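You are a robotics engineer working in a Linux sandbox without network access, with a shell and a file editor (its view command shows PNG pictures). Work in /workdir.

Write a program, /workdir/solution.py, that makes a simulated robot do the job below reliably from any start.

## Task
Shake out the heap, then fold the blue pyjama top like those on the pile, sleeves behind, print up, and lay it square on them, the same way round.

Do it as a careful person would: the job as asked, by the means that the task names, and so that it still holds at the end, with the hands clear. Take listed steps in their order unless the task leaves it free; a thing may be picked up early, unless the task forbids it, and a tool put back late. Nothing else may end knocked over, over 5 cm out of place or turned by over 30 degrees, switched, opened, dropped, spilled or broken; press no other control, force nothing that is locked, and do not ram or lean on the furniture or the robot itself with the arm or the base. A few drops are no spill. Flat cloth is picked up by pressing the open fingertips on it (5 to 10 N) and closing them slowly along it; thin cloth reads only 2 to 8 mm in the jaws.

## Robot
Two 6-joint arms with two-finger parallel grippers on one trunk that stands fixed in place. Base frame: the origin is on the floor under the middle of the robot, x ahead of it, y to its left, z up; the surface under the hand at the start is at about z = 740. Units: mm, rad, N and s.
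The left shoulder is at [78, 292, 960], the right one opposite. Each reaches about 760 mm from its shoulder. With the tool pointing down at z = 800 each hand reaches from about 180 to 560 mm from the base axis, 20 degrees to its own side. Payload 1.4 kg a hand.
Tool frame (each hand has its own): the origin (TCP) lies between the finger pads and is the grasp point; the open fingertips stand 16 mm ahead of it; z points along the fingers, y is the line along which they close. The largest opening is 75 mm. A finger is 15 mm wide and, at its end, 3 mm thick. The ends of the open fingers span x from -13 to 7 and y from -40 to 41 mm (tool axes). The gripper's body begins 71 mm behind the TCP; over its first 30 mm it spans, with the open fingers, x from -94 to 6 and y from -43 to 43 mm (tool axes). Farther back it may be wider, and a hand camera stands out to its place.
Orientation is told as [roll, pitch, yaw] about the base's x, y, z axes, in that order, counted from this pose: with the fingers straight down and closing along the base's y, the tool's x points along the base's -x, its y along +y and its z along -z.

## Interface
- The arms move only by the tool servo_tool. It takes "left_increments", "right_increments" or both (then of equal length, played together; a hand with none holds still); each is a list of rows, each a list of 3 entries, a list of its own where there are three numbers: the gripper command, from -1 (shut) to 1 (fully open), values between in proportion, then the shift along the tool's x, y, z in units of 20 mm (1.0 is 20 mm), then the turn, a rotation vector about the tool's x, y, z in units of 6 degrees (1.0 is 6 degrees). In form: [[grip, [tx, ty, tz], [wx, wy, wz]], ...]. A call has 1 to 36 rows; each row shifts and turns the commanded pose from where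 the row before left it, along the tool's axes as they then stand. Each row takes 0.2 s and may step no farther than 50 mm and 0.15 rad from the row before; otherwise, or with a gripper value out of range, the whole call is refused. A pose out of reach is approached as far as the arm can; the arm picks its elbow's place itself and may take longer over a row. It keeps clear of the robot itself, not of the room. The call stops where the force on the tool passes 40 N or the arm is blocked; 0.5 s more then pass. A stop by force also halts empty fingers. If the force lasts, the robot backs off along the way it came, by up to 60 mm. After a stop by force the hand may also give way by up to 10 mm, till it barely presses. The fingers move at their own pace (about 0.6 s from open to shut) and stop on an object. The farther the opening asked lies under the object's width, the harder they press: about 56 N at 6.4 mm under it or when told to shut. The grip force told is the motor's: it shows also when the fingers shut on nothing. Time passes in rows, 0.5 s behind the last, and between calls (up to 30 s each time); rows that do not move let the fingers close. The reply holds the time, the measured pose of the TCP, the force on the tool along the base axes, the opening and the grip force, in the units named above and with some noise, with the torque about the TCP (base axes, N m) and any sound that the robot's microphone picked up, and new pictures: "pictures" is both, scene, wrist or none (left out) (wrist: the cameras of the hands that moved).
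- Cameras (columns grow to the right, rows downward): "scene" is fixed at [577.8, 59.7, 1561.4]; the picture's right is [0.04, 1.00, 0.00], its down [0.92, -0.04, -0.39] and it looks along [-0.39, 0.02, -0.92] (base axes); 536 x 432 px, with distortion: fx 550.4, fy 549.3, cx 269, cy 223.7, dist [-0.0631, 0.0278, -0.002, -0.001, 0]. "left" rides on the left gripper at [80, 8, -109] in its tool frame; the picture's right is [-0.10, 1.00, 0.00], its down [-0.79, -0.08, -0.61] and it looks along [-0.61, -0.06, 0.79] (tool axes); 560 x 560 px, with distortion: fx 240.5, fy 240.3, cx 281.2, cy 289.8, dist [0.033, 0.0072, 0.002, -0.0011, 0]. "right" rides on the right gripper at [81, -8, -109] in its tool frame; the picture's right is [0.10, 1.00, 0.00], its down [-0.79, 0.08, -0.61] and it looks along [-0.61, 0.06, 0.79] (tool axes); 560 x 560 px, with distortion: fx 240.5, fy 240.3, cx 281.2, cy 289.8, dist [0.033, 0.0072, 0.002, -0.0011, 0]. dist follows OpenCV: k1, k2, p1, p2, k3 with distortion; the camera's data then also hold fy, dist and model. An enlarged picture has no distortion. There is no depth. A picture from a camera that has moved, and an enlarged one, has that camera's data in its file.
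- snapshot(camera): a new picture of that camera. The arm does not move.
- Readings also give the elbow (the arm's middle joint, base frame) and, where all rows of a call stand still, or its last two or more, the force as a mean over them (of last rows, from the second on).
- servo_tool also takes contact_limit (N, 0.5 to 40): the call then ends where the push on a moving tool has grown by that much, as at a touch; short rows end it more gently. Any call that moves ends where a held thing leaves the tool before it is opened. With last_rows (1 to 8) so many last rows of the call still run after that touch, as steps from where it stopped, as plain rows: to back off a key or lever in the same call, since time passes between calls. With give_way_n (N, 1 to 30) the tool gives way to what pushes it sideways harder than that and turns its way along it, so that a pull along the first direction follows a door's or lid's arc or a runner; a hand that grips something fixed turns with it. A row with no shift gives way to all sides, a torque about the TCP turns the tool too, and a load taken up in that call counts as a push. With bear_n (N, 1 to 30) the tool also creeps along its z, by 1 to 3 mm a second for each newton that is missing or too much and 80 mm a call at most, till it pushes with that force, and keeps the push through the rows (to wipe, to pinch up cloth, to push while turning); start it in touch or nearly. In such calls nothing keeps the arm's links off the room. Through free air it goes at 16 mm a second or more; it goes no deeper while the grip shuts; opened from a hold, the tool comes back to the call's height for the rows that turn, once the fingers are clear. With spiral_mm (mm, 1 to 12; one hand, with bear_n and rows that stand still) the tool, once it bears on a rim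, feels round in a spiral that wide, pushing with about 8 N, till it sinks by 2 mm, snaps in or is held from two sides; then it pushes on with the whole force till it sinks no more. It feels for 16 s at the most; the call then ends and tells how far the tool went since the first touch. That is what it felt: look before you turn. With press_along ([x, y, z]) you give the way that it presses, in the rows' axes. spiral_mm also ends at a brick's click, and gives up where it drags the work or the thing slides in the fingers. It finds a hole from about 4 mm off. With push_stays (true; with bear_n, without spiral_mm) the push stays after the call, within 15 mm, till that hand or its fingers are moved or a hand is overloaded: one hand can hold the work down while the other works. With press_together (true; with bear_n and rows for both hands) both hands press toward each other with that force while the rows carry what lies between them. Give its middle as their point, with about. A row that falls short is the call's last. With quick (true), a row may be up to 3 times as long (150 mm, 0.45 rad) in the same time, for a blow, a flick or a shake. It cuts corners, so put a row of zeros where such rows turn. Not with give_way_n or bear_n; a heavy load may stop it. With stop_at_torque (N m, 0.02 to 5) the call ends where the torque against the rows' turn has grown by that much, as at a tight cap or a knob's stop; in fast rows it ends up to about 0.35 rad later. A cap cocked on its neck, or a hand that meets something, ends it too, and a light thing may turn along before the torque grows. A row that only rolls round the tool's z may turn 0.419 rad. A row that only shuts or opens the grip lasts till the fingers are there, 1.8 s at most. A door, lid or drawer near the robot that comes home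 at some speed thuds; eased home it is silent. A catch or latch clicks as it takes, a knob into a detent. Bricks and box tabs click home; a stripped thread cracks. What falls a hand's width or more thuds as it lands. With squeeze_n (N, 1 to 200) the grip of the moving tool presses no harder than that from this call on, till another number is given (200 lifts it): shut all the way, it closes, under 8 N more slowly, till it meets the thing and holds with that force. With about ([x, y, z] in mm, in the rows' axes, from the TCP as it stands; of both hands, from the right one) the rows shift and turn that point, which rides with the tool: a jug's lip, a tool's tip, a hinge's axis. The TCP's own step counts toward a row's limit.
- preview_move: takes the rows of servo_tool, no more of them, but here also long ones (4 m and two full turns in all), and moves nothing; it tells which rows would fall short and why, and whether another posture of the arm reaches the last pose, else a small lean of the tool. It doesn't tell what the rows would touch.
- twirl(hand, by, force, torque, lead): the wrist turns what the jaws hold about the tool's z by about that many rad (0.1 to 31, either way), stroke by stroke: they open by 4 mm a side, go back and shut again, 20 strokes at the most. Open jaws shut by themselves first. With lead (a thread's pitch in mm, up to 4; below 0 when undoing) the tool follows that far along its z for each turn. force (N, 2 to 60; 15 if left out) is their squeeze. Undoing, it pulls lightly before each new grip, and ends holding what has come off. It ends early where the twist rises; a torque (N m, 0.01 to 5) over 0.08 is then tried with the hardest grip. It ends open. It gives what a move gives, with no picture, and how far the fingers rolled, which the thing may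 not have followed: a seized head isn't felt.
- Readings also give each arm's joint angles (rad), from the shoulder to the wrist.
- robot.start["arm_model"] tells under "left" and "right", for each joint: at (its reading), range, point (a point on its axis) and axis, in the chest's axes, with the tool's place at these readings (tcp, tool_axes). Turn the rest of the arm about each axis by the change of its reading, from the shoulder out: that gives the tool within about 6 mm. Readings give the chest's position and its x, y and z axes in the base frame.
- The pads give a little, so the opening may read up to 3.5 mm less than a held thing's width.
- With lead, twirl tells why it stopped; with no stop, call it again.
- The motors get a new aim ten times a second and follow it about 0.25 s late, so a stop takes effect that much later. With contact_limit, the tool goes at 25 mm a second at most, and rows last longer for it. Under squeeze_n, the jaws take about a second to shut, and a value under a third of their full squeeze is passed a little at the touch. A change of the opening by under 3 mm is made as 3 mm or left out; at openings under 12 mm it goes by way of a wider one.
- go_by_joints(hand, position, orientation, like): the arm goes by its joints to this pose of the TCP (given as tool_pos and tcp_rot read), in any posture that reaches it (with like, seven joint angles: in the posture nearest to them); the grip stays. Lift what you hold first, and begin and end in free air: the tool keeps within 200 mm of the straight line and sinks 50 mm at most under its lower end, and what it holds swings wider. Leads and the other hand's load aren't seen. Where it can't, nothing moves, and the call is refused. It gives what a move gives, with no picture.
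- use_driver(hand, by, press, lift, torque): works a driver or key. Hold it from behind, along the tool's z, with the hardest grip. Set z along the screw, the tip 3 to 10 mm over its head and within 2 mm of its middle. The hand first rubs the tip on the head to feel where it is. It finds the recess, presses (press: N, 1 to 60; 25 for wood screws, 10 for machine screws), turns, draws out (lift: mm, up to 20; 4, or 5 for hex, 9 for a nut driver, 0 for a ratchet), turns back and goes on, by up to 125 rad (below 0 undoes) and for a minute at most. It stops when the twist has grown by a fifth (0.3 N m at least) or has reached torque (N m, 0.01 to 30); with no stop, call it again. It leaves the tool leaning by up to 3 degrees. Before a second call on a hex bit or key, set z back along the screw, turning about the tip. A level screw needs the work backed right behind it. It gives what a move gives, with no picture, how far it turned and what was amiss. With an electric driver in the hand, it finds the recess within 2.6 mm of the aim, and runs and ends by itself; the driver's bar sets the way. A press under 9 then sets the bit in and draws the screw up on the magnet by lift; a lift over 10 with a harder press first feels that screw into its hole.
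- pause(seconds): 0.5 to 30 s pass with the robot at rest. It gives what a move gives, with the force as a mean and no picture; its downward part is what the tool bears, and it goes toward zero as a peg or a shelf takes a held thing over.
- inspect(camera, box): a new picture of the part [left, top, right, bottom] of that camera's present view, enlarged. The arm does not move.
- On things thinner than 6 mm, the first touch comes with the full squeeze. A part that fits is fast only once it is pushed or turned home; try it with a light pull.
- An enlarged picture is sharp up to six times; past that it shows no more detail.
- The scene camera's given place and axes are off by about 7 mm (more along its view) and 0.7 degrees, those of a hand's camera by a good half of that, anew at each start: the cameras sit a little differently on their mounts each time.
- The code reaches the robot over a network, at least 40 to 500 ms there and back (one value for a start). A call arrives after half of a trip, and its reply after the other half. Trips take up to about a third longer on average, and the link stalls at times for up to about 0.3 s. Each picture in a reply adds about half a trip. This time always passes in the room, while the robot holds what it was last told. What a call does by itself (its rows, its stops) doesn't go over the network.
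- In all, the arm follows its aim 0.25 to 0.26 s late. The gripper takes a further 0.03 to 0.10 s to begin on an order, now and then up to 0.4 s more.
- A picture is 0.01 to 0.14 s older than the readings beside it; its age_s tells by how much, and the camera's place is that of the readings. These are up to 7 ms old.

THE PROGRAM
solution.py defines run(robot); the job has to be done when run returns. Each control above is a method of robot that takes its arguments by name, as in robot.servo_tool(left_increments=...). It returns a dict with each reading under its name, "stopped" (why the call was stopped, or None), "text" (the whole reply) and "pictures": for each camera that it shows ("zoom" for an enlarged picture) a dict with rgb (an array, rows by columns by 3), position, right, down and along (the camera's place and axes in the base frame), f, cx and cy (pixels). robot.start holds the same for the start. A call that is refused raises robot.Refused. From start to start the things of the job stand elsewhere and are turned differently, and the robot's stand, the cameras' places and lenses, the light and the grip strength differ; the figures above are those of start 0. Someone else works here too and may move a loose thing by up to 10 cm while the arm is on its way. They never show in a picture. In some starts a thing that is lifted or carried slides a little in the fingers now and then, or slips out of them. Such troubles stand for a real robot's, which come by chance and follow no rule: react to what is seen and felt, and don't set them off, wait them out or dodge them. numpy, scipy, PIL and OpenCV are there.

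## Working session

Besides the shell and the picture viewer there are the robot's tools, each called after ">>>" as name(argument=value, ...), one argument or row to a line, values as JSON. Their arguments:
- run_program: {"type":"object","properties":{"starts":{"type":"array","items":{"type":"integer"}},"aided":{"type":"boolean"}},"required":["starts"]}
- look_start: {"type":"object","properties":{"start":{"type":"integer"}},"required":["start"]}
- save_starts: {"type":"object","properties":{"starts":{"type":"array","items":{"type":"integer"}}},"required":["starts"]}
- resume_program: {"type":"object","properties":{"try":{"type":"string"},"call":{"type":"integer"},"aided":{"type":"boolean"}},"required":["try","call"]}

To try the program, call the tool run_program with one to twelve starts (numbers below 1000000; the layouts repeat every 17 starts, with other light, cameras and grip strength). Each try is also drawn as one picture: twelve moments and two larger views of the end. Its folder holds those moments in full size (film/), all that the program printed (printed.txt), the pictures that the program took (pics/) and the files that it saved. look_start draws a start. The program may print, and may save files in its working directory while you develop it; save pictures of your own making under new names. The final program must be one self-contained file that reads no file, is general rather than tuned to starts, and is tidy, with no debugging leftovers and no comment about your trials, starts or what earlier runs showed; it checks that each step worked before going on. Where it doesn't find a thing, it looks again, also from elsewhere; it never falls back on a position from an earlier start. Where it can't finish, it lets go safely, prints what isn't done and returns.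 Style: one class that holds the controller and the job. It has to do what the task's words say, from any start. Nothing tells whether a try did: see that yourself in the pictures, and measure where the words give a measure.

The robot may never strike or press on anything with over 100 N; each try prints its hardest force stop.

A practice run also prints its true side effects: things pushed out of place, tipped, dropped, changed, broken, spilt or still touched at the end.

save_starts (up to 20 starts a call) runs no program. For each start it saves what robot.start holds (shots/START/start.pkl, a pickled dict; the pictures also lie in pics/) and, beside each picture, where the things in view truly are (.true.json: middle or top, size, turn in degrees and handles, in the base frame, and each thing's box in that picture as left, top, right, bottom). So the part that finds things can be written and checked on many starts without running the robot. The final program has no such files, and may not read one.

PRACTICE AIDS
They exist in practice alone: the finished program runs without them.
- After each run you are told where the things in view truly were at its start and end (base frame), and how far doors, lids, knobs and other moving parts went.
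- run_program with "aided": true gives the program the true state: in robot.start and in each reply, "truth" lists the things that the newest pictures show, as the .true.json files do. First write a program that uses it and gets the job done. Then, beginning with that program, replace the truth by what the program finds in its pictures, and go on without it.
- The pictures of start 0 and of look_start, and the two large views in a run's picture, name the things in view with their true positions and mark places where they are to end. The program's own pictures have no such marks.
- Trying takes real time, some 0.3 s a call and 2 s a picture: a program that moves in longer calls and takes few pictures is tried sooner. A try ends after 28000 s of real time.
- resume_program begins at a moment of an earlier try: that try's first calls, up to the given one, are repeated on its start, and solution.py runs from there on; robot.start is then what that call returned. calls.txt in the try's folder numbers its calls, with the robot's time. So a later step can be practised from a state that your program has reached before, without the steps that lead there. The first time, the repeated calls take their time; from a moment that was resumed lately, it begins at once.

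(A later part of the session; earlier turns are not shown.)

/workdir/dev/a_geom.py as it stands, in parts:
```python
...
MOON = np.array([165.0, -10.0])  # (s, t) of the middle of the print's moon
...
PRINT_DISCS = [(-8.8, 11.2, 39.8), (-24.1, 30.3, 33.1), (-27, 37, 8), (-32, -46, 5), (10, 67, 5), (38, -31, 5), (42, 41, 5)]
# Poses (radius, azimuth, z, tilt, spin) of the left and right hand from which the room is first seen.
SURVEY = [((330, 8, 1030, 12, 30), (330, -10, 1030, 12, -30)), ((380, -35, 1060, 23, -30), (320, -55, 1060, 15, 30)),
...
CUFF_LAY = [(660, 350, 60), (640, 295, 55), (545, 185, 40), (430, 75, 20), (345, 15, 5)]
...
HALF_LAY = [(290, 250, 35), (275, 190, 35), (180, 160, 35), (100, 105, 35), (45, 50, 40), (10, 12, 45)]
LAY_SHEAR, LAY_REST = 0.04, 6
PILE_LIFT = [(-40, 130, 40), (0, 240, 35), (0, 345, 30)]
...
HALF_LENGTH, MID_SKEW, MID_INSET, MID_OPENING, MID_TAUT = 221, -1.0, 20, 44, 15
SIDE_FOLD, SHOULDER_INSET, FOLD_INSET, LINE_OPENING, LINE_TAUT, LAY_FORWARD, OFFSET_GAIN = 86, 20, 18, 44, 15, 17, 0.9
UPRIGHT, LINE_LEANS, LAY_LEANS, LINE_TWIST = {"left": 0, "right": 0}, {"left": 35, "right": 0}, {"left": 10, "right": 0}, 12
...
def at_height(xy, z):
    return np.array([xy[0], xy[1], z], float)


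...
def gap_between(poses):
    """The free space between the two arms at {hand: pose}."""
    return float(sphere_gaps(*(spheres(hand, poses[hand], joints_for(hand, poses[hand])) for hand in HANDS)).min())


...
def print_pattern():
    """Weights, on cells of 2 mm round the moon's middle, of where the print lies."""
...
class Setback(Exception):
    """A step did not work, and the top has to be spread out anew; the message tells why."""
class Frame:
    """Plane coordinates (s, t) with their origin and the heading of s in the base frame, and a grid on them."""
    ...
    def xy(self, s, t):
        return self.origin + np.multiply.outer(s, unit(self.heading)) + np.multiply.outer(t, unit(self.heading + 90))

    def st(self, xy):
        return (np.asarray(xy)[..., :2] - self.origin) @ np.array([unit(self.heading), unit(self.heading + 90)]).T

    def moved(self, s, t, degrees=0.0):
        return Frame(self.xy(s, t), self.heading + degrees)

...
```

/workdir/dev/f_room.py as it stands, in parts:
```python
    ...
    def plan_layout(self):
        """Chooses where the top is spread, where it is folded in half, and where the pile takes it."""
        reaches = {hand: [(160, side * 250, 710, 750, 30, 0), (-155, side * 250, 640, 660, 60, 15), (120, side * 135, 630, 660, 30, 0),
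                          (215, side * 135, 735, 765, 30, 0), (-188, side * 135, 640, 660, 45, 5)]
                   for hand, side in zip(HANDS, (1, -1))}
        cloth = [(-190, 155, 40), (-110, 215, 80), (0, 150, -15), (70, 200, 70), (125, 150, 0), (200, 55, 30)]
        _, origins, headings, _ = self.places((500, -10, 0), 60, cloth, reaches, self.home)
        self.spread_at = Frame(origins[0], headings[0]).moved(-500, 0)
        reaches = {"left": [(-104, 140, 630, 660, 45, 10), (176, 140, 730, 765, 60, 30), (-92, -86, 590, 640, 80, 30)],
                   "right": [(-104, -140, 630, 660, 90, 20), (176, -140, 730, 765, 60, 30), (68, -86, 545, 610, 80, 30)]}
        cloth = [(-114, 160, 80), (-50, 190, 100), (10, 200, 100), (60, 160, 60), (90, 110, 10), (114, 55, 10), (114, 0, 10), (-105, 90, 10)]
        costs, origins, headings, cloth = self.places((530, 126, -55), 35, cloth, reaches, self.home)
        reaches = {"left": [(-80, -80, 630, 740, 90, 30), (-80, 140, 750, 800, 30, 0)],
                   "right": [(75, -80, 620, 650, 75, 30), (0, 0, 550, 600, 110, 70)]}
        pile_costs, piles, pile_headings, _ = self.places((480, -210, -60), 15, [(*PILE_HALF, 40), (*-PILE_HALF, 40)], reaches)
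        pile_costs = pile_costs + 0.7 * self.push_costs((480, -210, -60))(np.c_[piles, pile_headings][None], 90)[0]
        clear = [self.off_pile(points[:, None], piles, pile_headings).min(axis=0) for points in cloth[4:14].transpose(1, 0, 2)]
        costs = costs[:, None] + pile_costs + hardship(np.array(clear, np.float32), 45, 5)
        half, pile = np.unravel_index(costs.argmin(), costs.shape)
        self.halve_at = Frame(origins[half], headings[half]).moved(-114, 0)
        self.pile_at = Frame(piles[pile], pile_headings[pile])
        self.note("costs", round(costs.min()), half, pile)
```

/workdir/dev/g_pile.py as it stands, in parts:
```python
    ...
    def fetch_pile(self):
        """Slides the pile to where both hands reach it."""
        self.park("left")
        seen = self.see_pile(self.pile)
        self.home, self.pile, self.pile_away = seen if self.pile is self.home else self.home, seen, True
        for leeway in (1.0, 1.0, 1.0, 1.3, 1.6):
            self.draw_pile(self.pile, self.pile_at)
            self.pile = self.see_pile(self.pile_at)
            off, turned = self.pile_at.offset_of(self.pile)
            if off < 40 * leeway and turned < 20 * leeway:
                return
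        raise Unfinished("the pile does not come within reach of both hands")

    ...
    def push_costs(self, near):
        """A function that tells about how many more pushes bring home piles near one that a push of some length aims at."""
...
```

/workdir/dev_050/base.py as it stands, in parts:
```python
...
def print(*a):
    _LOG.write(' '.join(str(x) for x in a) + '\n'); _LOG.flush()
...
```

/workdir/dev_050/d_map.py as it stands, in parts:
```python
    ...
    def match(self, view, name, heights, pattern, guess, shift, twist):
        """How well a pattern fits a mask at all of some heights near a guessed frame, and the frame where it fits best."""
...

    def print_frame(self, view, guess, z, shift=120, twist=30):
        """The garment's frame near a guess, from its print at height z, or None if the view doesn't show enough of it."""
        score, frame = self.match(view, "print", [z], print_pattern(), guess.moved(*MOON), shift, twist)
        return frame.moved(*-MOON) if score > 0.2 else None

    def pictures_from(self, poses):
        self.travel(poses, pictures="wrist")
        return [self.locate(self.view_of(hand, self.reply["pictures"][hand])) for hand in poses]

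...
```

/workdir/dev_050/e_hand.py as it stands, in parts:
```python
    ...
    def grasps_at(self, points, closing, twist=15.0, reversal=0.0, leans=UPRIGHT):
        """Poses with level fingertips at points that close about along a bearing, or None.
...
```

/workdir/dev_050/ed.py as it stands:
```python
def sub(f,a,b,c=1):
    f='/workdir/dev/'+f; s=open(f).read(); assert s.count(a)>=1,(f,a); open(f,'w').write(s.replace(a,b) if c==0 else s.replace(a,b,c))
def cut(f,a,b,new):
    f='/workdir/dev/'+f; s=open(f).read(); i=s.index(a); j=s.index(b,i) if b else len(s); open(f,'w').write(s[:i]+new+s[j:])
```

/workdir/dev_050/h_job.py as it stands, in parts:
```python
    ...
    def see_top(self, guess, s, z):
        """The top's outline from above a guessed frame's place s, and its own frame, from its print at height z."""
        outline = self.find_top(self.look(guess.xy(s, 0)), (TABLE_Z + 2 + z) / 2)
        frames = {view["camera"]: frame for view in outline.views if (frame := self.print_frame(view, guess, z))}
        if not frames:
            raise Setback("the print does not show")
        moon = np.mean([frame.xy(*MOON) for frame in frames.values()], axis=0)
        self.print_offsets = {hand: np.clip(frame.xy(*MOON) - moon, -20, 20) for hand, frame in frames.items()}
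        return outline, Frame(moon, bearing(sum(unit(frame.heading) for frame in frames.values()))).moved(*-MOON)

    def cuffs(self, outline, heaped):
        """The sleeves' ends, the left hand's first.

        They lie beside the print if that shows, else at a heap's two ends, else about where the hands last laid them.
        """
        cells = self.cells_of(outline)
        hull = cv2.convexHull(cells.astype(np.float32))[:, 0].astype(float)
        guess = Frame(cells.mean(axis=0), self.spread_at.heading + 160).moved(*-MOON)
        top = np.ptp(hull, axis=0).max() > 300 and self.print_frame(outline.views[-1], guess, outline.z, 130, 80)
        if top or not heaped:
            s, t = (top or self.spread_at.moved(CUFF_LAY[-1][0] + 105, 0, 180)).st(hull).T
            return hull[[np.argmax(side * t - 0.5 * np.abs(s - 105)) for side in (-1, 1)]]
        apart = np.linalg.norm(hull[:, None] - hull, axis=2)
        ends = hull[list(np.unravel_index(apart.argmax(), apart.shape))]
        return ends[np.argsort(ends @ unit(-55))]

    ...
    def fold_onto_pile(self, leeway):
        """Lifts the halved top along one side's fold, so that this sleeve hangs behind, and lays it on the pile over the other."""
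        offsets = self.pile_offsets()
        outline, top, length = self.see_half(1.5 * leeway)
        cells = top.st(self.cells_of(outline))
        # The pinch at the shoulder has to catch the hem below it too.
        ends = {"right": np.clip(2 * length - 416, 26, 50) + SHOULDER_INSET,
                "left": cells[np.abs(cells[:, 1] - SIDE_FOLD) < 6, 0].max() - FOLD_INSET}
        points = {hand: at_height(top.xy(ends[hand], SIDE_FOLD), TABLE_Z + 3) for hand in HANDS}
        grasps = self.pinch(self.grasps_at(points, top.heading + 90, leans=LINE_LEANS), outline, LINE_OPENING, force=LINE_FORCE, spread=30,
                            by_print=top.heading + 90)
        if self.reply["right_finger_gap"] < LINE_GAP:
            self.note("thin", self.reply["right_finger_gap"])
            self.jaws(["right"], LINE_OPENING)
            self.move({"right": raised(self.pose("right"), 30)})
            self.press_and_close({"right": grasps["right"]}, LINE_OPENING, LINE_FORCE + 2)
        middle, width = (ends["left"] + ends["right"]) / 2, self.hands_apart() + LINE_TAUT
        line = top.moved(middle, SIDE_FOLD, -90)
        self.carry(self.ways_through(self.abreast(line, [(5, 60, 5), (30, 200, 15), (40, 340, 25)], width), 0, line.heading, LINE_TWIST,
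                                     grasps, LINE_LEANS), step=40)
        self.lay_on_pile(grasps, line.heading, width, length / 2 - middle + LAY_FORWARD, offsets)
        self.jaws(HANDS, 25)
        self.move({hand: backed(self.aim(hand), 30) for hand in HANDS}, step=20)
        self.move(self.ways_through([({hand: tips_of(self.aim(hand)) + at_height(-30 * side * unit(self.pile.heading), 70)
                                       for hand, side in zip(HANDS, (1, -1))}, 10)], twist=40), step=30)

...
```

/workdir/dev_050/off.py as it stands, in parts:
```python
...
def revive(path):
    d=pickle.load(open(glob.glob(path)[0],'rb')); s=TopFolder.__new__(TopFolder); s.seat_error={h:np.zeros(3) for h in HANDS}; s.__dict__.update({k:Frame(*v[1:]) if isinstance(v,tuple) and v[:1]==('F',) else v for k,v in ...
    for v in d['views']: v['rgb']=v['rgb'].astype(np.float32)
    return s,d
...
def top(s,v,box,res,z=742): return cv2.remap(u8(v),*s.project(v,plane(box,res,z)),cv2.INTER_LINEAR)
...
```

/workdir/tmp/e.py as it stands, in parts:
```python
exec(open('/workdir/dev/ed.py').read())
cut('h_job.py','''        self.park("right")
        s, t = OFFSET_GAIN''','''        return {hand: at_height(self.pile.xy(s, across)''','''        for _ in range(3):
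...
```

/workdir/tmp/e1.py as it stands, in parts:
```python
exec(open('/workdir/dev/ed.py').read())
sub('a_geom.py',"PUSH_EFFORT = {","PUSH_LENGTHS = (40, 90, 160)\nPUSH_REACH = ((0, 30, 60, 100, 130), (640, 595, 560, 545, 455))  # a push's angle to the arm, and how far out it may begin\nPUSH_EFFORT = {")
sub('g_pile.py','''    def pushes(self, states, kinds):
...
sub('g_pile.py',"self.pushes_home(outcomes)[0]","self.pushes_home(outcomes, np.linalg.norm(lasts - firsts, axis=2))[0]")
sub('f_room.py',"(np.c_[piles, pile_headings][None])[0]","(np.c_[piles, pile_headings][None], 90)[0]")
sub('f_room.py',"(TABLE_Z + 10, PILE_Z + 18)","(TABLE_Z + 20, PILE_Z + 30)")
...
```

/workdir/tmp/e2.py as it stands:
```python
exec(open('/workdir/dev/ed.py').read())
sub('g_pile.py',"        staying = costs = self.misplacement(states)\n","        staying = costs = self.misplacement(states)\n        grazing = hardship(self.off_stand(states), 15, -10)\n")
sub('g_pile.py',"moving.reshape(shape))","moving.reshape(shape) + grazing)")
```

```bash
cd /workdir; cat tmp/hem.py; echo ----; cat tmp/hem2.py; OMP_NUM_THREADS=1 python3 tmp/hem.py 43 | cut -c1-200
```

```text
import re,glob,sys,ast,numpy as np
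rows=[]
for d in sorted(glob.glob('runs/0[345]*_start*')):
    if int(d[5:8])<int(sys.argv[1]): continue
    try: L=open(d+'/log.txt').read().split('\n')
    except: continue
    i=next((k for k,l in enumerate(L) if re.match(r'LAY |SCORE',l) and 'own' in l),None)
    if i is None: continue
    own=np.array(ast.literal_eval(L[i].split('own ')[1])); top=float(re.search(r'top (\S+)',L[i])[1])
    h=[k for k in range(i) if L[k].startswith('HALF')]
    if not h: continue
    h=h[-1]; T=[l for l in L[:h] if l.startswith('TRUE')][-1]; o=np.array(ast.literal_eval(re.search(r'own (.*) top',T)[1])); neck=re.search(r'neck \[(.*?)\]',T)[1].split()
    ln=float(L[h].split()[2]); g=[re.search(r'\| r \[(.*?)\] e\[(.*?)\] F\[(.*?)\] g(\S+)',l) for l in L[h:i]]; g=[(x[1].split()[2],x[2],x[3].split()[2],float(x[4])) for x in g if x]
    g=[x for x in g if x[3]<12]; sh=[l for l in L[h:i] if l.startswith('shift right')]
    hem=o[:2][np.argsort(o[:2,1])]; hs=np.interp(86,hem[:,1],hem[:,0])
    print(d[5:].replace('_start',' '),'DROP' if own[:2,0].min()<20 else '    ','own',own[:2,0],'top',int(top),'L',int(ln),'hem',int(hs),'in',int(np.clip(2*ln-416,26,50)+20-hs),'gaps',[x[3] for x in g[:3]],'F',g[0][2],'e',g[0][1],'thin' if any(l.startswith('thin') for l in L[h:i]) else '',sh[0].split(']')[1] if sh else '')
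----
exec(open('/workdir/dev/off.py').read())
R=[]; ims=[]
for dd in sorted(glob.glob('runs/04[037]_start*')+glob.glob('runs/050_start*')):
    fs=sorted(glob.glob(dd+'/*_hem.pkl'))
    if not fs or not glob.glob(dd+'/*_end.pkl'): continue
    s,d=revive(fs[-1]); F=Frame(*d['frame']); g=F.grid((-60,280),(-260,260)); m=s.silhouette(d['views'],g,748); c=g.cells(m)
    o=F.st(np.array(d['truth']['blue']['own_corners']))[:2]; o=o[np.argsort(o[:,1])]
    prof=[c[np.abs(c[:,1]-t)<3,0].min(initial=200) for t in (86,100,110,120,130,140)]
    L=[c[np.abs(c[:,1]-t)<5,0].max(initial=0) for t in (-86,86)]
    R.append([*o.ravel(),*prof,*L]); print(dd[5:],np.array(R[-1]).round().astype(int))
    if o[1,0]>42 or '93' in dd:
        v=d['views']; gg=F.grid((-30,130),(20,240),0.7); im=np.hstack([cv2.remap(x['rgb'],*s.project(x,gg.points(748)),cv2.INTER_CUBIC)[::-1,::-1] for x in v]); im=(im.clip(0,2)**0.7*255).clip(0,255).astype(np.uint8).copy()
        cv2.circle(im,(int((240-o[1,1])/0.7),int((130-o[1,0])/0.7)),3,(255,0,0),1); cv2.circle(im,(int((240-86)/0.7),int((130-46)/0.7)),3,(0,255,0),1); ims.append(label(im,dd[5:]))
R=np.array(R); print(R.mean(0)); print(R.std(0)); save('tmp/a.png',grid(ims,3))
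043 51      own [ 90 101] top 838 L 211 hem 10 in 35 gaps [3.6, 5.0, 4.8] F 6 e  8  8 29 thin  [-10.9  -8. 
043 52      own [96 91] top 831 L 215 hem 18 in 27 gaps [6.2, 4.9, 4.7] F 8 e  7  0 17   [-4.2 -7.2
043 53      own [109  81] top 820 L 222 hem 37 in 10 gaps [7.6, 7.2, 7.2] F 8 e  9 10 27   [ 0.8 -1. 
043 54      own [114  93] top 837 L 203 hem 23 in 22 gaps [6.1, 4.5, 4.5] F 8 e 12 11 29   [-0.4 -9.1
043 55      own [92 96] top 836 L 213 hem 37 in 8 gaps [4.3, 4.0, 4.0] F 7 e  6  9 28   [ 0.8 -3.3
043 56      own [102 106] top 820 L 205 hem 21 in 25 gaps [5.7, 5.3, 5.3] F 6 e  8 11 29   [ 5.1 -2.9
043 58      own [88 90] top 825 L 217 hem 26 in 19 gaps [3.6, 6.2, 6.0] F 7 e  7 10 29 thin  [ 2.5 -0.8
043 59      own [90 83] top 835 L 217 hem 23 in 22 gaps [4.3, 4.3, 4.3] F 7 e  6  9 28   [-1.3 -0.4
043 60      own [100 105] top 827 L 203 hem 1 in 44 gaps [3.4, 4.9, 3.4] F 5 e  7 12 28 thin  [-3.2 -0.8
043 61      own [87 92] top 823 L 215 hem 15 in 30 gaps [4.8, 4.2, 4.2] F 7 e  7  9 29   [-4.5 -7.2
043 65      own [129 106] top 824 L 210 hem 37 in 8 gaps [4.8, 4.8, 4.8] F 6 e 10 11 28   [-0.2 -1.2
043 66      own [102  91] top 831 L 211 hem 29 in 16 gaps [4.1, 3.8, 3.8] F 7 e 10 11 28   [-13.7 -11.4
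047 68      own [127 102] top 820 L 215 hem 25 in 21 gaps [4.9, 3.8, 3.8] F 7 e 10  9 28   [-6.3 -4.7
047 69      own [119 102] top 826 L 210 hem 11 in 34 gaps [6.4, 6.1, 4.8] F 9 e 13  1 16   [ -4.6 -11. 
047 70      own [121 112] top 817 L 211 hem 20 in 25 gaps [5.2, 4.8, 4.8] F 8 e  6  5 29   [4.  0.9
047 71      own [122 103] top 820 L 201 hem 1 in 44 gaps [6.6, 5.9, 5.9] F 8 e  9  8 28   [ 0.1 -5.2
047 72      own [87 80] top 817 L 213 hem 47 in -1 gaps [3.8, 3.6, 3.6] F 6 e  7  9 28   [ 1.  -2.8
047 73      own [98 94] top 821 L 212 hem 32 in 13 gaps [4.2, 4.0, 4.0] F 7 e  8  9 27   [ 3.8 -0.3
047 74      own [ 92 102] top 827 L 213 hem 30 in 15 gaps [5.8, 5.8, 5.8] F 7 e  5  8 29   [ 0.8 -0.8
047 76      own [123 103] top 817 L 209 hem 27 in 18 gaps [8.0, 7.3, 7.3] F 5 e 10 10 29   [-0.5 -3.6
047 77      own [125 106] top 819 L 213 hem 13 in 32 gaps [7.1, 6.7, 6.7] F 6 e  9 10 28   [-2.5 -2.8
047 78      own [107 114] top 824 L 214 hem 30 in 15 gaps [3.2, 3.0, 2.9] F 7 e  7 10 29   [-2.  -2.7
047 79      own [118  91] top 814 L 204 hem 41 in 4 gaps [6.3, 4.4, 4.4] F 7 e  7  8 28   [13.3 -0.1
047 80      own [97 90] top 815 L 216 hem 32 in 13 gaps [6.5, 4.0, 4.0] F 7 e  7  6 29   [ 7.3 -3.4
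050 81 DROP own [ -23 -103] top 836 L 216 hem 56 in -10 gaps [3.0, 3.0, 3.0] F 7 e  6 10 28   [-3.1 -1. 
050 82      own [75 78] top 832 L 209 hem 26 in 19 gaps [4.2, 3.9, 3.9] F 8 e  9 10 28   [-0.3 -1.7
050 84      own [116 104] top 823 L 214 hem 17 in 28 gaps [5.4, 5.4, 5.4] F 10 e  6  3 24   [ 2.5 -6.3
050 85      own [108  99] top 820 L 211 hem 35 in 10 gaps [6.5, 6.1, 6.1] F 7 e  8 10 29   [-4.4 -2.8
050 87      own [105  90] top 819 L 216 hem 7 in 38 gaps [5.4, 5.1, 5.1] F 9 e  9  7 29   [ 4.  -2.1
050 88      own [87 61] top 820 L 209 hem 40 in 6 gaps [8.1, 7.4, 7.4] F 8 e 17 12 29   [ 0.3 -8.5
050 90      own [87 94] top 815 L 211 hem 33 in 12 gaps [4.5, 4.2, 4.2] F 8 e 12 10 29   [ 1.5 -5.5
050 92      own [88 43] top 826 L 220 hem 52 in -6 gaps [4.3, 4.3, 4.3] F 7 e  8 10 29   [-0.9 -0.6
050 93 DROP own [-29 -59] top 831 L 212 hem 36 in 9 gaps [4.2, 4.2, 4.2] F 8 e  1  8 28   [-0.  -1.5
050 94      own [91 94] top 823 L 213 hem 27 in 18 gaps [4.3, 4.3, 4.3] F 5 e  8 12 29   [ 1.6 -3.5
050 95      own [ 74 101] top 832 L 219 hem 30 in 15 gaps [4.0, 3.6, 3.6] F 8 e  8  9 28   [-5.2 -5.9
```

```bash
cd /workdir; for d in runs/04[0-9]_start* runs/050_start*; do n=${d##*start}; if [ $((n%17)) = 1 ]; then echo $d; grep -hE 'LAYOUT|FLAT|HALF|SETBACK|^SCORE' $d/log.txt | cut -c1-170; fi; done
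```

```text
runs/042_start35
LAYOUT (array([ -91., -827.]), -16) (array([ 476., -250.]), 8) (array([ 446., -114.]), -52) (array([ 432., -390.]), -78) [355, -266, 798, 956]
runs/042_start52
LAYOUT (array([ -92., -824.]), -15) (array([ 476., -250.]), 8) (array([ 446., -114.]), -52) (array([ 432., -390.]), -78) [349, -268, 800, 956]
runs/043_start52
LAYOUT (array([ -92., -825.]), -16) (array([ 476., -250.]), 8) (array([ 446., -114.]), -52) (array([ 432., -390.]), -78) [351, -267, 799, 967]
FLAT -166 s 24.0 439.0 sides [-132.1  164.4]
HALF L 216 skew -1.2 packet [   2. -117.] [217. 207.] body 3.0
HALF L 215 skew -1.5 packet [   4. -117.] [216. 206.] body 4.0
SCORE corners [[109, -84], [112, 88], [-106, 102], [-104, -78]] neck [88. -8.] top 824.0 own [[96, 49], [94, -66], [-15, 27], [-20, 2]]
runs/047_start69
LAYOUT (array([ -88., -828.]), -15) (array([ 476., -250.]), 8) (array([ 446., -114.]), -52) (array([ 432., -390.]), -78) [347, -267, 804, 972]
FLAT -167 s 23.0 422.0 sides [-135.9  166.9]
HALF L 211 skew -2.7 packet [   0. -123.] [213. 189.] body 0.0
HALF L 210 skew -2.4 packet [  -1. -120.] [212. 190.] body 2.0
SCORE corners [[120, -60], [123, 94], [-86, 119], [-91, -71]] neck [108.  -1.] top 818.0 own [[118, 57], [106, -4], [-11, 60], [19, 11]]
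runs/050_start86
LAYOUT (array([ -96., -835.]), -15) (array([ 476., -250.]), 8) (array([ 446., -114.]), -52) (array([ 432., -390.]), -78) [345, -267, 813, 971]
FLAT -171 s 17.0 408.0 sides [-146.4  149.1]
HALF L 209 skew -6.3 packet [   5. -131.] [214. 173.] body 5.0
SETBACK the fold across the top is not straight
FLAT -151 s 99.0 484.0 sides [-120.   181.1]
SETBACK the top does not lie flat
SETBACK a pinch finds no cloth
SETBACK the hem does not lie free
SETBACK the hem does not lie free
FLAT -144 s 170.0 591.0 sides [-115.8  178.6]
SETBACK the top does not lie flat
FLAT -153 s 91.0 500.0 sides [-180.4  139.9]
SETBACK the top does not lie flat
```

View /workdir/runs/050_start86/film.png

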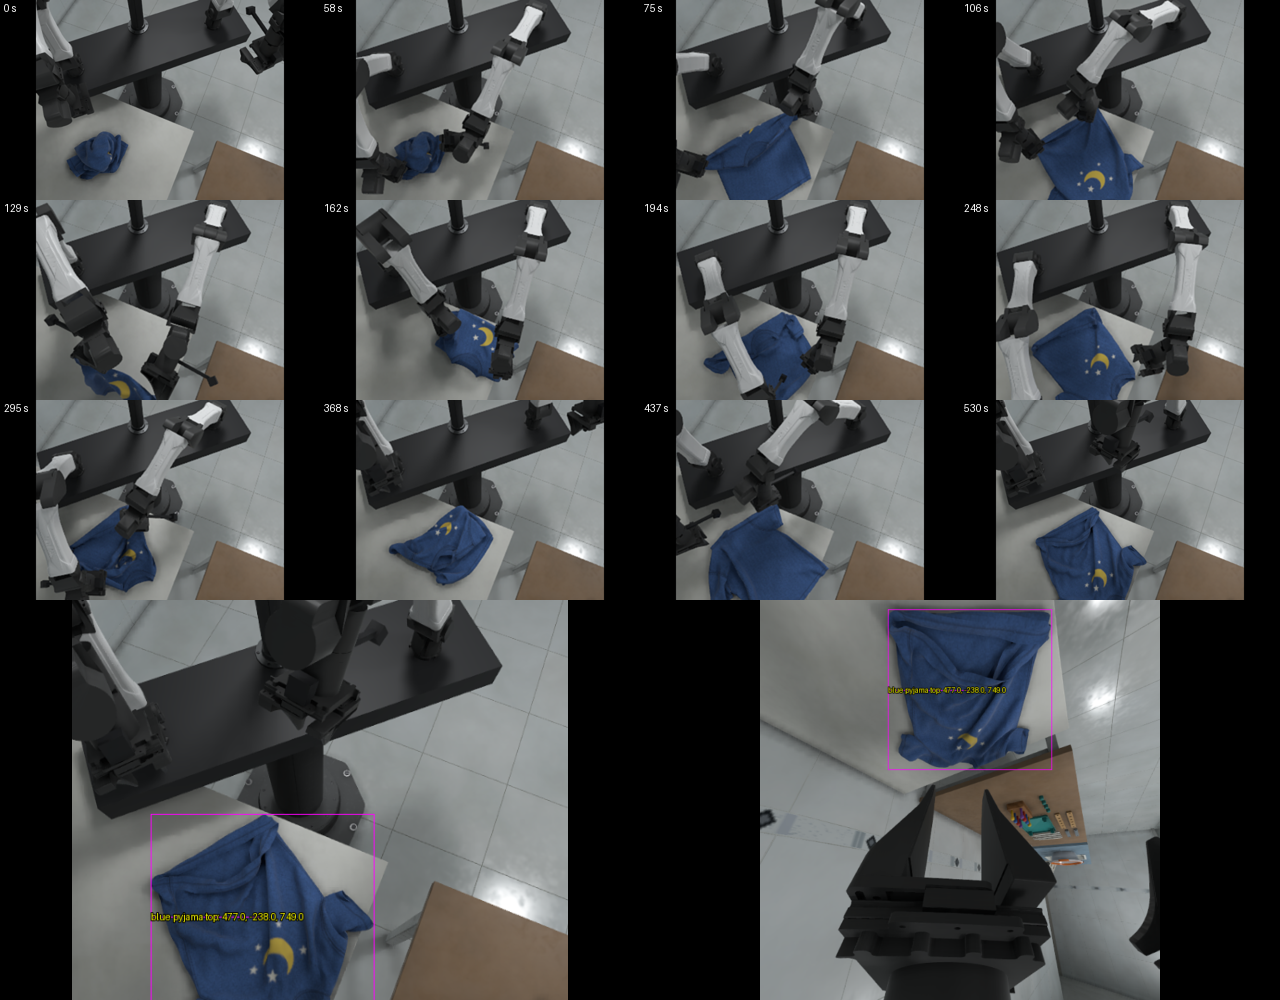

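```bash
cd /workdir; ls runs/050_start86/*.pkl | xargs -n1 basename | tr '\n' ' '; cat dev/st.py; OMP_NUM_THREADS=1 python3 dev/st.py 050 86 'flap:0,flat:0,hem:0,cuffs:1,flap:1,flat:1,cuffs:2,cuffs:3,flap:2' 1.8 3
```

```text
01_pile.pkl 02_cuffs.pkl 03_flap.pkl 04_flat.pkl 05_hem.pkl 06_cuffs.pkl 07_flap.pkl 08_flat.pkl 09_cuffs.pkl 10_cuffs.pkl 11_cuffs.pkl 12_flap.pkl 13_cuffs.pkl 14_flap.pkl 15_cuffs.pkl 16_flap.pkl 17_flat.pkl 18_cuffs.pkl 19_flap.pkl 20_flat.pkl track.pkl exec(open('/workdir/dev/off.py').read())
# usage: st.py run 'starts|*' 'name[:i],...' [res] [cols]   (i = index among the dumps of that name)
run=sys.argv[1]; starts=sys.argv[2].split(',') if sys.argv[2]!='*' else sorted([d.split('start')[1] for d in glob.glob(f'runs/{run}_start*')],key=lambda k:int(k.split('_')[0])); names=sys.argv[3].split(','); res=float(sys.argv[4]) if len(sys.argv)>4 else 2
ims=[]
for k in starts:
    for n in names:
        n,_,i=n.partition(':'); fs=sorted(glob.glob(f'runs/{run}_start{k}/[0-9]*_{n}.pkl'))
        if i: fs=fs[int(i):][:1]
        if not fs: ims.append(np.zeros((10,10,3),np.uint8)); continue
        for f in fs:
            s,d=revive(f); F=Frame(*d['frame']); sr,tr,z,k_=((-70,300),(-185,185),785 if n=='pile' else 800,.711) if n in('end','pile','push') else ((200,720),(-260,260),744,1) if n=='flap' else ((-146,374),(-260,260),750,1) if n=='hem' else ((-50,470),(-260,260),744,1)
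            g=Frame(F.origin,F.heading,sr,tr,res*k_); P=g.points(z); acc=0; W=0
            for v in d['views']:
                u,w=s.project(v,P); ok=cv2.remap(s.colours(v)['clear'].astype(np.uint8),u,w,cv2.INTER_NEAREST)*1e9/np.linalg.norm(P-v['position'],axis=-1)**3; ok=(ok/10)**16+1e-60*(u>0)
                acc=acc+cv2.remap(v['rgb'],u,w,cv2.INTER_CUBIC)*ok[...,None]; W=W+ok
            im=((acc/np.maximum(W,1e-90)[...,None]).clip(0,2)**0.8*235).clip(0,255).astype(np.uint8)
            c=lambda a,b:(int((b-tr[0])/g.cell),int((a-sr[0])/g.cell))
            if n in('end','pile','push'): cv2.rectangle(im,c(0,-95),c(229,95),(255,60,60),1)
            for e,col in zip(d.get('ends',[]),((255,0,0),(0,255,0))): cv2.circle(im,c(*F.st(e)),4,col,1)
            ims.append(label(im[::-1,::-1],f'{k} {os.path.basename(f)[:-4]}'))
save('tmp/a.png',grid(ims,int(sys.argv[5]) if len(sys.argv)>5 else 6))
```

View /workdir/tmp/a.png

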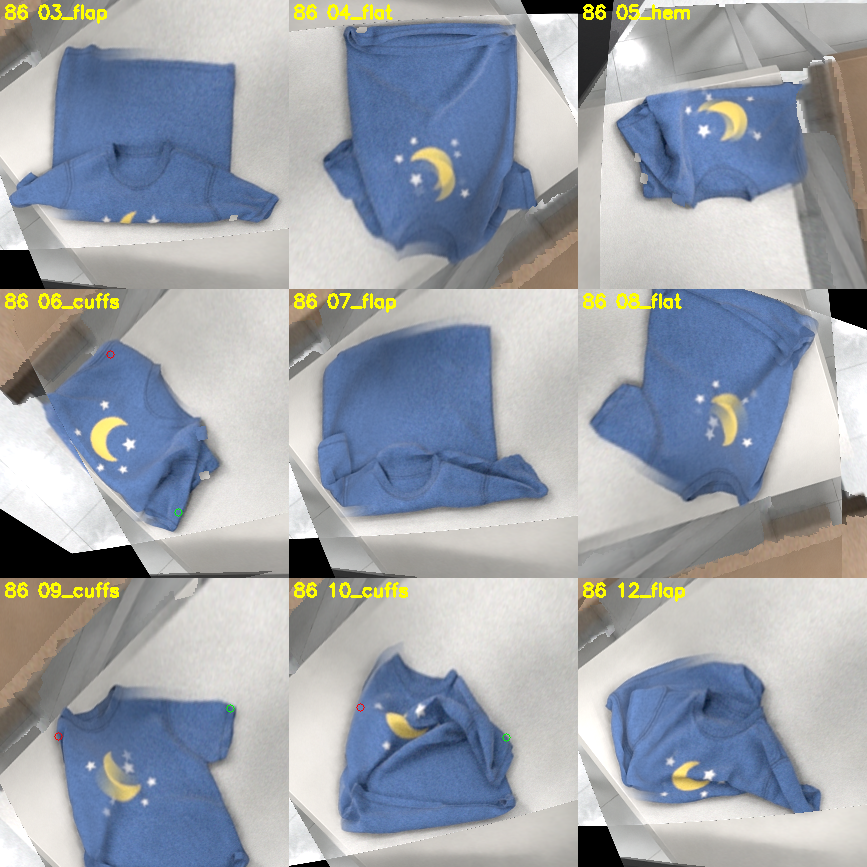

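```bash
cd /workdir; cat > tmp/e3.py <<'E'
exec(open('/workdir/dev/ed.py').read())
sub('f_room.py',"        pile_costs = pile_costs + 0.7 * self.push_costs((480, -210, -60))(np.c_[piles, pile_headings][None], 90)[0]\n",
"        self.pushes_home = self.push_costs((480, -210, -60))\n        pile_costs = pile_costs + 1.5 * self.pushes_home(np.c_[piles, pile_headings][None], 120)[0]\n")
sub('g_pile.py',"""            if off < 40 * leeway and turned < 20 * leeway:
""","""            planned, actual = self.pushes_home(np.array([[[*frame.origin, frame.heading] for frame in (self.pile_at, self.pile)]]), 40)[0]
            if off < 40 * leeway and turned < 20 * leeway and (actual < planned + 5 or leeway > 1):
""")
cut('d_map.py',"    def print_frame(","    def pictures_from",'''    def print_in(self, view, guess, z, shift=120, twist=30):
        """How well the print shows in a view at height z near a guessed frame of the garment, and that frame."""
        score, frame = self.match(view, "print", [z], print_pattern(), guess.moved(*MOON), shift, twist)
        return score, frame.moved(*-MOON)

''')
cut('h_job.py',"        frames = {view[","        moon = np.mean",'''        found = {view["camera"]: self.print_in(view, guess, z) for view in outline.views}
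        best, clearest = max(found.values(), key=lambda match: match[0])
        if best < PRINT_SHOWS:
            raise Setback("the print does not show")
        frames = {hand: frame for hand, (score, frame) in found.items()
                  if score >= PRINT_SHOWS and np.linalg.norm(frame.xy(*MOON) - clearest.xy(*MOON)) < 45}
''')
cut('h_job.py',"        top = np.ptp(hull","            return hull[[",'''        score, top = self.print_in(outline.views[-1], guess, outline.z, 130, 80)
        shows = score >= PRINT_SHOWS and np.ptp(hull, axis=0).max() > 300
        if shows or not heaped:
            s, t = (top if shows else self.spread_at.moved(CUFF_LAY[-1][0] + 105, 0, 180)).st(hull).T
''')
sub('a_geom.py',"# Poses (radius","PRINT_SHOWS = 0.2  # the least match with it\n# Poses (radius")
sub('h_job.py',"np.clip(2 * length - 416, 26, 50) + SHOULDER_INSET","SHOULDER_INSET")
sub('a_geom.py',"= 86, 20, 18, 44, 15, 17, 0.9","= 86, 62, 18, 44, 15, 15, 0.9")
sub('a_geom.py',"LAY_SHEAR, LAY_REST = 0.04, 6","LAY_SHEAR, LAY_REST = 0.06, 6")
E
python3 tmp/e3.py; cat > tmp/reach2.py <<'E'
exec(open('/workdir/dev/off.py').read())
for dd in sorted(glob.glob('runs/047_start*')+glob.glob('runs/050_start*')):
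    fs=sorted(glob.glob(dd+'/*_hem.pkl'))
    if len(fs)<2: continue
    s,d=revive(fs[-1]); top=Frame(*d['frame']); out=[]
    for a in (46,62,72):
        pts={h:at_height(top.xy(e,86),743) for h,e in (('right',a),('left',190))}
        g=s.grasps_at(pts,top.heading+90,leans=LINE_LEANS)
        out.append('%d: '%a+('gap %d tilt %s'%(gap_between(g),[round(np.degrees(np.arccos(-p[1][2,2]))) for p in g.values()]) if g else 'None'))
    print(dd[5:],*out)
E
OMP_NUM_THREADS=1 python3 tmp/reach2.py
```

```text
047_start68 46: gap 86 tilt [29, 38] 62: gap 70 tilt [29, 38] 72: gap 60 tilt [29, 38]
047_start69 46: gap 45 tilt [7, 38] 62: gap 44 tilt [11, 42] 72: gap 44 tilt [14, 44]
047_start70 46: gap 45 tilt [7, 38] 62: gap 44 tilt [11, 42] 72: gap 44 tilt [14, 44]
047_start71 46: gap 77 tilt [24, 38] 62: gap 62 tilt [24, 38] 72: gap 54 tilt [25, 38]
047_start72 46: gap 82 tilt [27, 38] 62: gap 68 tilt [27, 38] 72: gap 44 tilt [29, 29]
047_start73 46: gap 77 tilt [24, 38] 62: gap 63 tilt [25, 38] 72: gap 44 tilt [30, 28]
047_start74 46: gap 94 tilt [33, 38] 62: gap 77 tilt [33, 37] 72: gap 68 tilt [33, 38]
047_start76 46: gap 90 tilt [31, 38] 62: gap 74 tilt [31, 37] 72: gap 45 tilt [30, 28]
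047_start77 46: gap 93 tilt [33, 38] 62: gap 77 tilt [33, 38] 72: gap 67 tilt [33, 38]
047_start78 46: gap 96 tilt [35, 38] 62: gap 80 tilt [34, 38] 72: gap 70 tilt [34, 38]
047_start79 46: gap 78 tilt [24, 38] 62: gap 63 tilt [25, 38] 72: gap 54 tilt [25, 38]
047_start80 46: gap 44 tilt [18, 27] 62: gap 44 tilt [20, 33] 72: gap 44 tilt [26, 32]
050_start81 46: gap 84 tilt [28, 38] 62: gap 69 tilt [28, 38] 72: gap 44 tilt [29, 29]
050_start82 46: gap 82 tilt [27, 38] 62: gap 67 tilt [27, 38] 72: gap 58 tilt [27, 38]
050_start84 46: gap 45 tilt [7, 38] 62: gap 44 tilt [11, 42] 72: gap 44 tilt [14, 44]
050_start85 46: gap 99 tilt [36, 38] 62: gap 83 tilt [36, 38] 72: gap 72 tilt [36, 38]
050_start87 46: gap 45 tilt [7, 38] 62: gap 44 tilt [11, 42] 72: gap 44 tilt [14, 44]
050_start88 46: gap 45 tilt [8, 37] 62: gap 44 tilt [12, 42] 72: gap 44 tilt [14, 44]
050_start90 46: gap 86 tilt [29, 38] 62: gap 70 tilt [29, 38] 72: gap 61 tilt [29, 38]
050_start92 46: gap 99 tilt [36, 38] 62: gap 83 tilt [36, 38] 72: gap 73 tilt [36, 38]
050_start93 46: gap 82 tilt [26, 38] 62: gap 67 tilt [27, 38] 72: gap 57 tilt [27, 38]
050_start94 46: gap 92 tilt [33, 38] 62: gap 76 tilt [33, 38] 72: gap 45 tilt [33, 27]
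050_start95 46: gap 90 tilt [31, 38] 62: gap 74 tilt [31, 37] 72: gap 45 tilt [30, 29]
```

```bash
cd /workdir; grep -hE '^RESULT|^SCORE' runs/050_start*/log.txt runs/047_start*/log.txt | cut -c1-110 | paste - - | cut -c1-190
```

```text
RESULT [-124. -102.] [122.  82.] area 37872	SCORE corners [[115, -101], [108, 81], [-137, 65], [-81, -84]] neck [116. -26.] top 835.0 own [[-38, -68], [-6
RESULT [-122.  -84.] [ 98. 102.] area 35196	SCORE corners [[96, -81], [100, 79], [-125, 78], [-111, -69]] neck [82. 21.] top 831.0 own [[75, -2], [78, -15
RESULT [-102.  -74.] [120. 114.] area 34644	SCORE corners [[107, -72], [118, 96], [-90, 106], [-107, -56]] neck [105.  -1.] top 818.0 own [[111, 65], [98,
RESULT [-98. -78.] [114. 108.] area 35596	SCORE corners [[99, -78], [112, 100], [-97, 101], [-104, -63]] neck [98. 12.] top 819.0 own [[108, 60], [99, -
RESULT [-114.  -72.] [112. 108.] area 36896	SCORE corners [[107, -60], [106, 89], [-106, 110], [-104, -65]] neck [98. 13.] top 821.0 own [[73, 7], [75, 14
RESULT [-116.  -86.] [106.  96.] area 37380	SCORE corners [[93, -76], [106, 94], [-109, 90], [-114, -76]] neck [90. 29.] top 816.0 own [[87, 17], [62, -45
RESULT [-106.  -78.] [112. 104.] area 35292	SCORE corners [[103, -81], [103, 96], [-112, 95], [-98, -70]] neck [101.  25.] top 813.0 own [[91, 19], [103, 
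RESULT [-116. -102.] [124.  86.] area 35972	SCORE corners [[-61, -86], [129, -99], [122, 78], [-125, 71]] neck [121.  -2.] top 834.0 own [[-8, -46], [-33,
RESULT [-124. -108.] [120.  74.] area 36440	SCORE corners [[107, -111], [103, 71], [-134, 53], [-75, -87]] neck [115. -17.] top 836.0 own [[-25, -82], [-5
RESULT [-110.  -86.] [104. 112.] area 38500	SCORE corners [[88, -93], [106, 98], [-114, 105], [-109, -82]] neck [86.  9.] top 815.0 own [[91, 34], [94, -5
RESULT [-112.  -76.] [108. 116.] area 37136	SCORE corners [[98, -88], [104, 82], [-109, 94], [-108, -64]] neck [98. 25.] top 830.0 own [[74, 7], [101, -56
RESULT [-96. -86.] [130.  98.] area 35764	SCORE corners [[104, -89], [135, 86], [-85, 92], [-103, -67]] neck [112.   1.] top 812.0 own [[125, 22], [110,
RESULT [-92. -76.] [126. 108.] area 35060	SCORE corners [[120, -60], [123, 94], [-86, 119], [-91, -71]] neck [108.  -1.] top 818.0 own [[118, 57], [106,
RESULT [-84. -80.] [136. 106.] area 35844	SCORE corners [[124, -78], [142, 92], [-72, 103], [-90, -61]] neck [120.  -1.] top 811.0 own [[123, 41], [118,
RESULT [-104.  -90.] [124.  96.] area 36880	SCORE corners [[114, -67], [121, 82], [-104, 85], [-113, -74]] neck [82.  3.] top 818.0 own [[109, 5], [98, -5
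RESULT [-120.  -88.] [110. 100.] area 37932	SCORE corners [[85, -91], [92, 91], [-105, 102], [-106, -72]] neck [100.   8.] top 820.0 own [[75, 5], [74, -8
RESULT [-106.  -82.] [108.  98.] area 34908	SCORE corners [[96, -77], [107, 89], [-113, 78], [-111, -73]] neck [97. 19.] top 817.0 own [[98, 23], [95, -22
RESULT [-98. -86.] [120. 108.] area 36752	SCORE corners [[107, -91], [115, 92], [-104, 97], [-103, -69]] neck [100.   5.] top 817.0 own [[100, 21], [101
RESULT [-92. -78.] [116. 102.] area 34080	SCORE corners [[85, -84], [121, 93], [-95, 102], [-96, -65]] neck [101.  23.] top 815.0 own [[120, 38], [115, 
RESULT [-94. -92.] [126.  96.] area 37664	SCORE corners [[105, -92], [126, 81], [-89, 91], [-102, -78]] neck [107.   1.] top 819.0 own [[111, 9], [111, 
RESULT [-96. -82.] [120. 108.] area 37452	SCORE corners [[115, -86], [129, 84], [-87, 100], [-98, -74]] neck [101.   9.] top 821.0 own [[104, 15], [110,
RESULT [-98. -82.] [120. 104.] area 35384	SCORE corners [[107, -85], [128, 85], [-99, 91], [-99, -72]] neck [108.   9.] top 814.0 own [[117, 50], [95, 2
RESULT [-106.  -86.] [112.  98.] area 36452	SCORE corners [[93, -86], [100, 92], [-112, 90], [-110, -76]] neck [101.   2.] top 813.0 own [[92, 25], [90, -
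```

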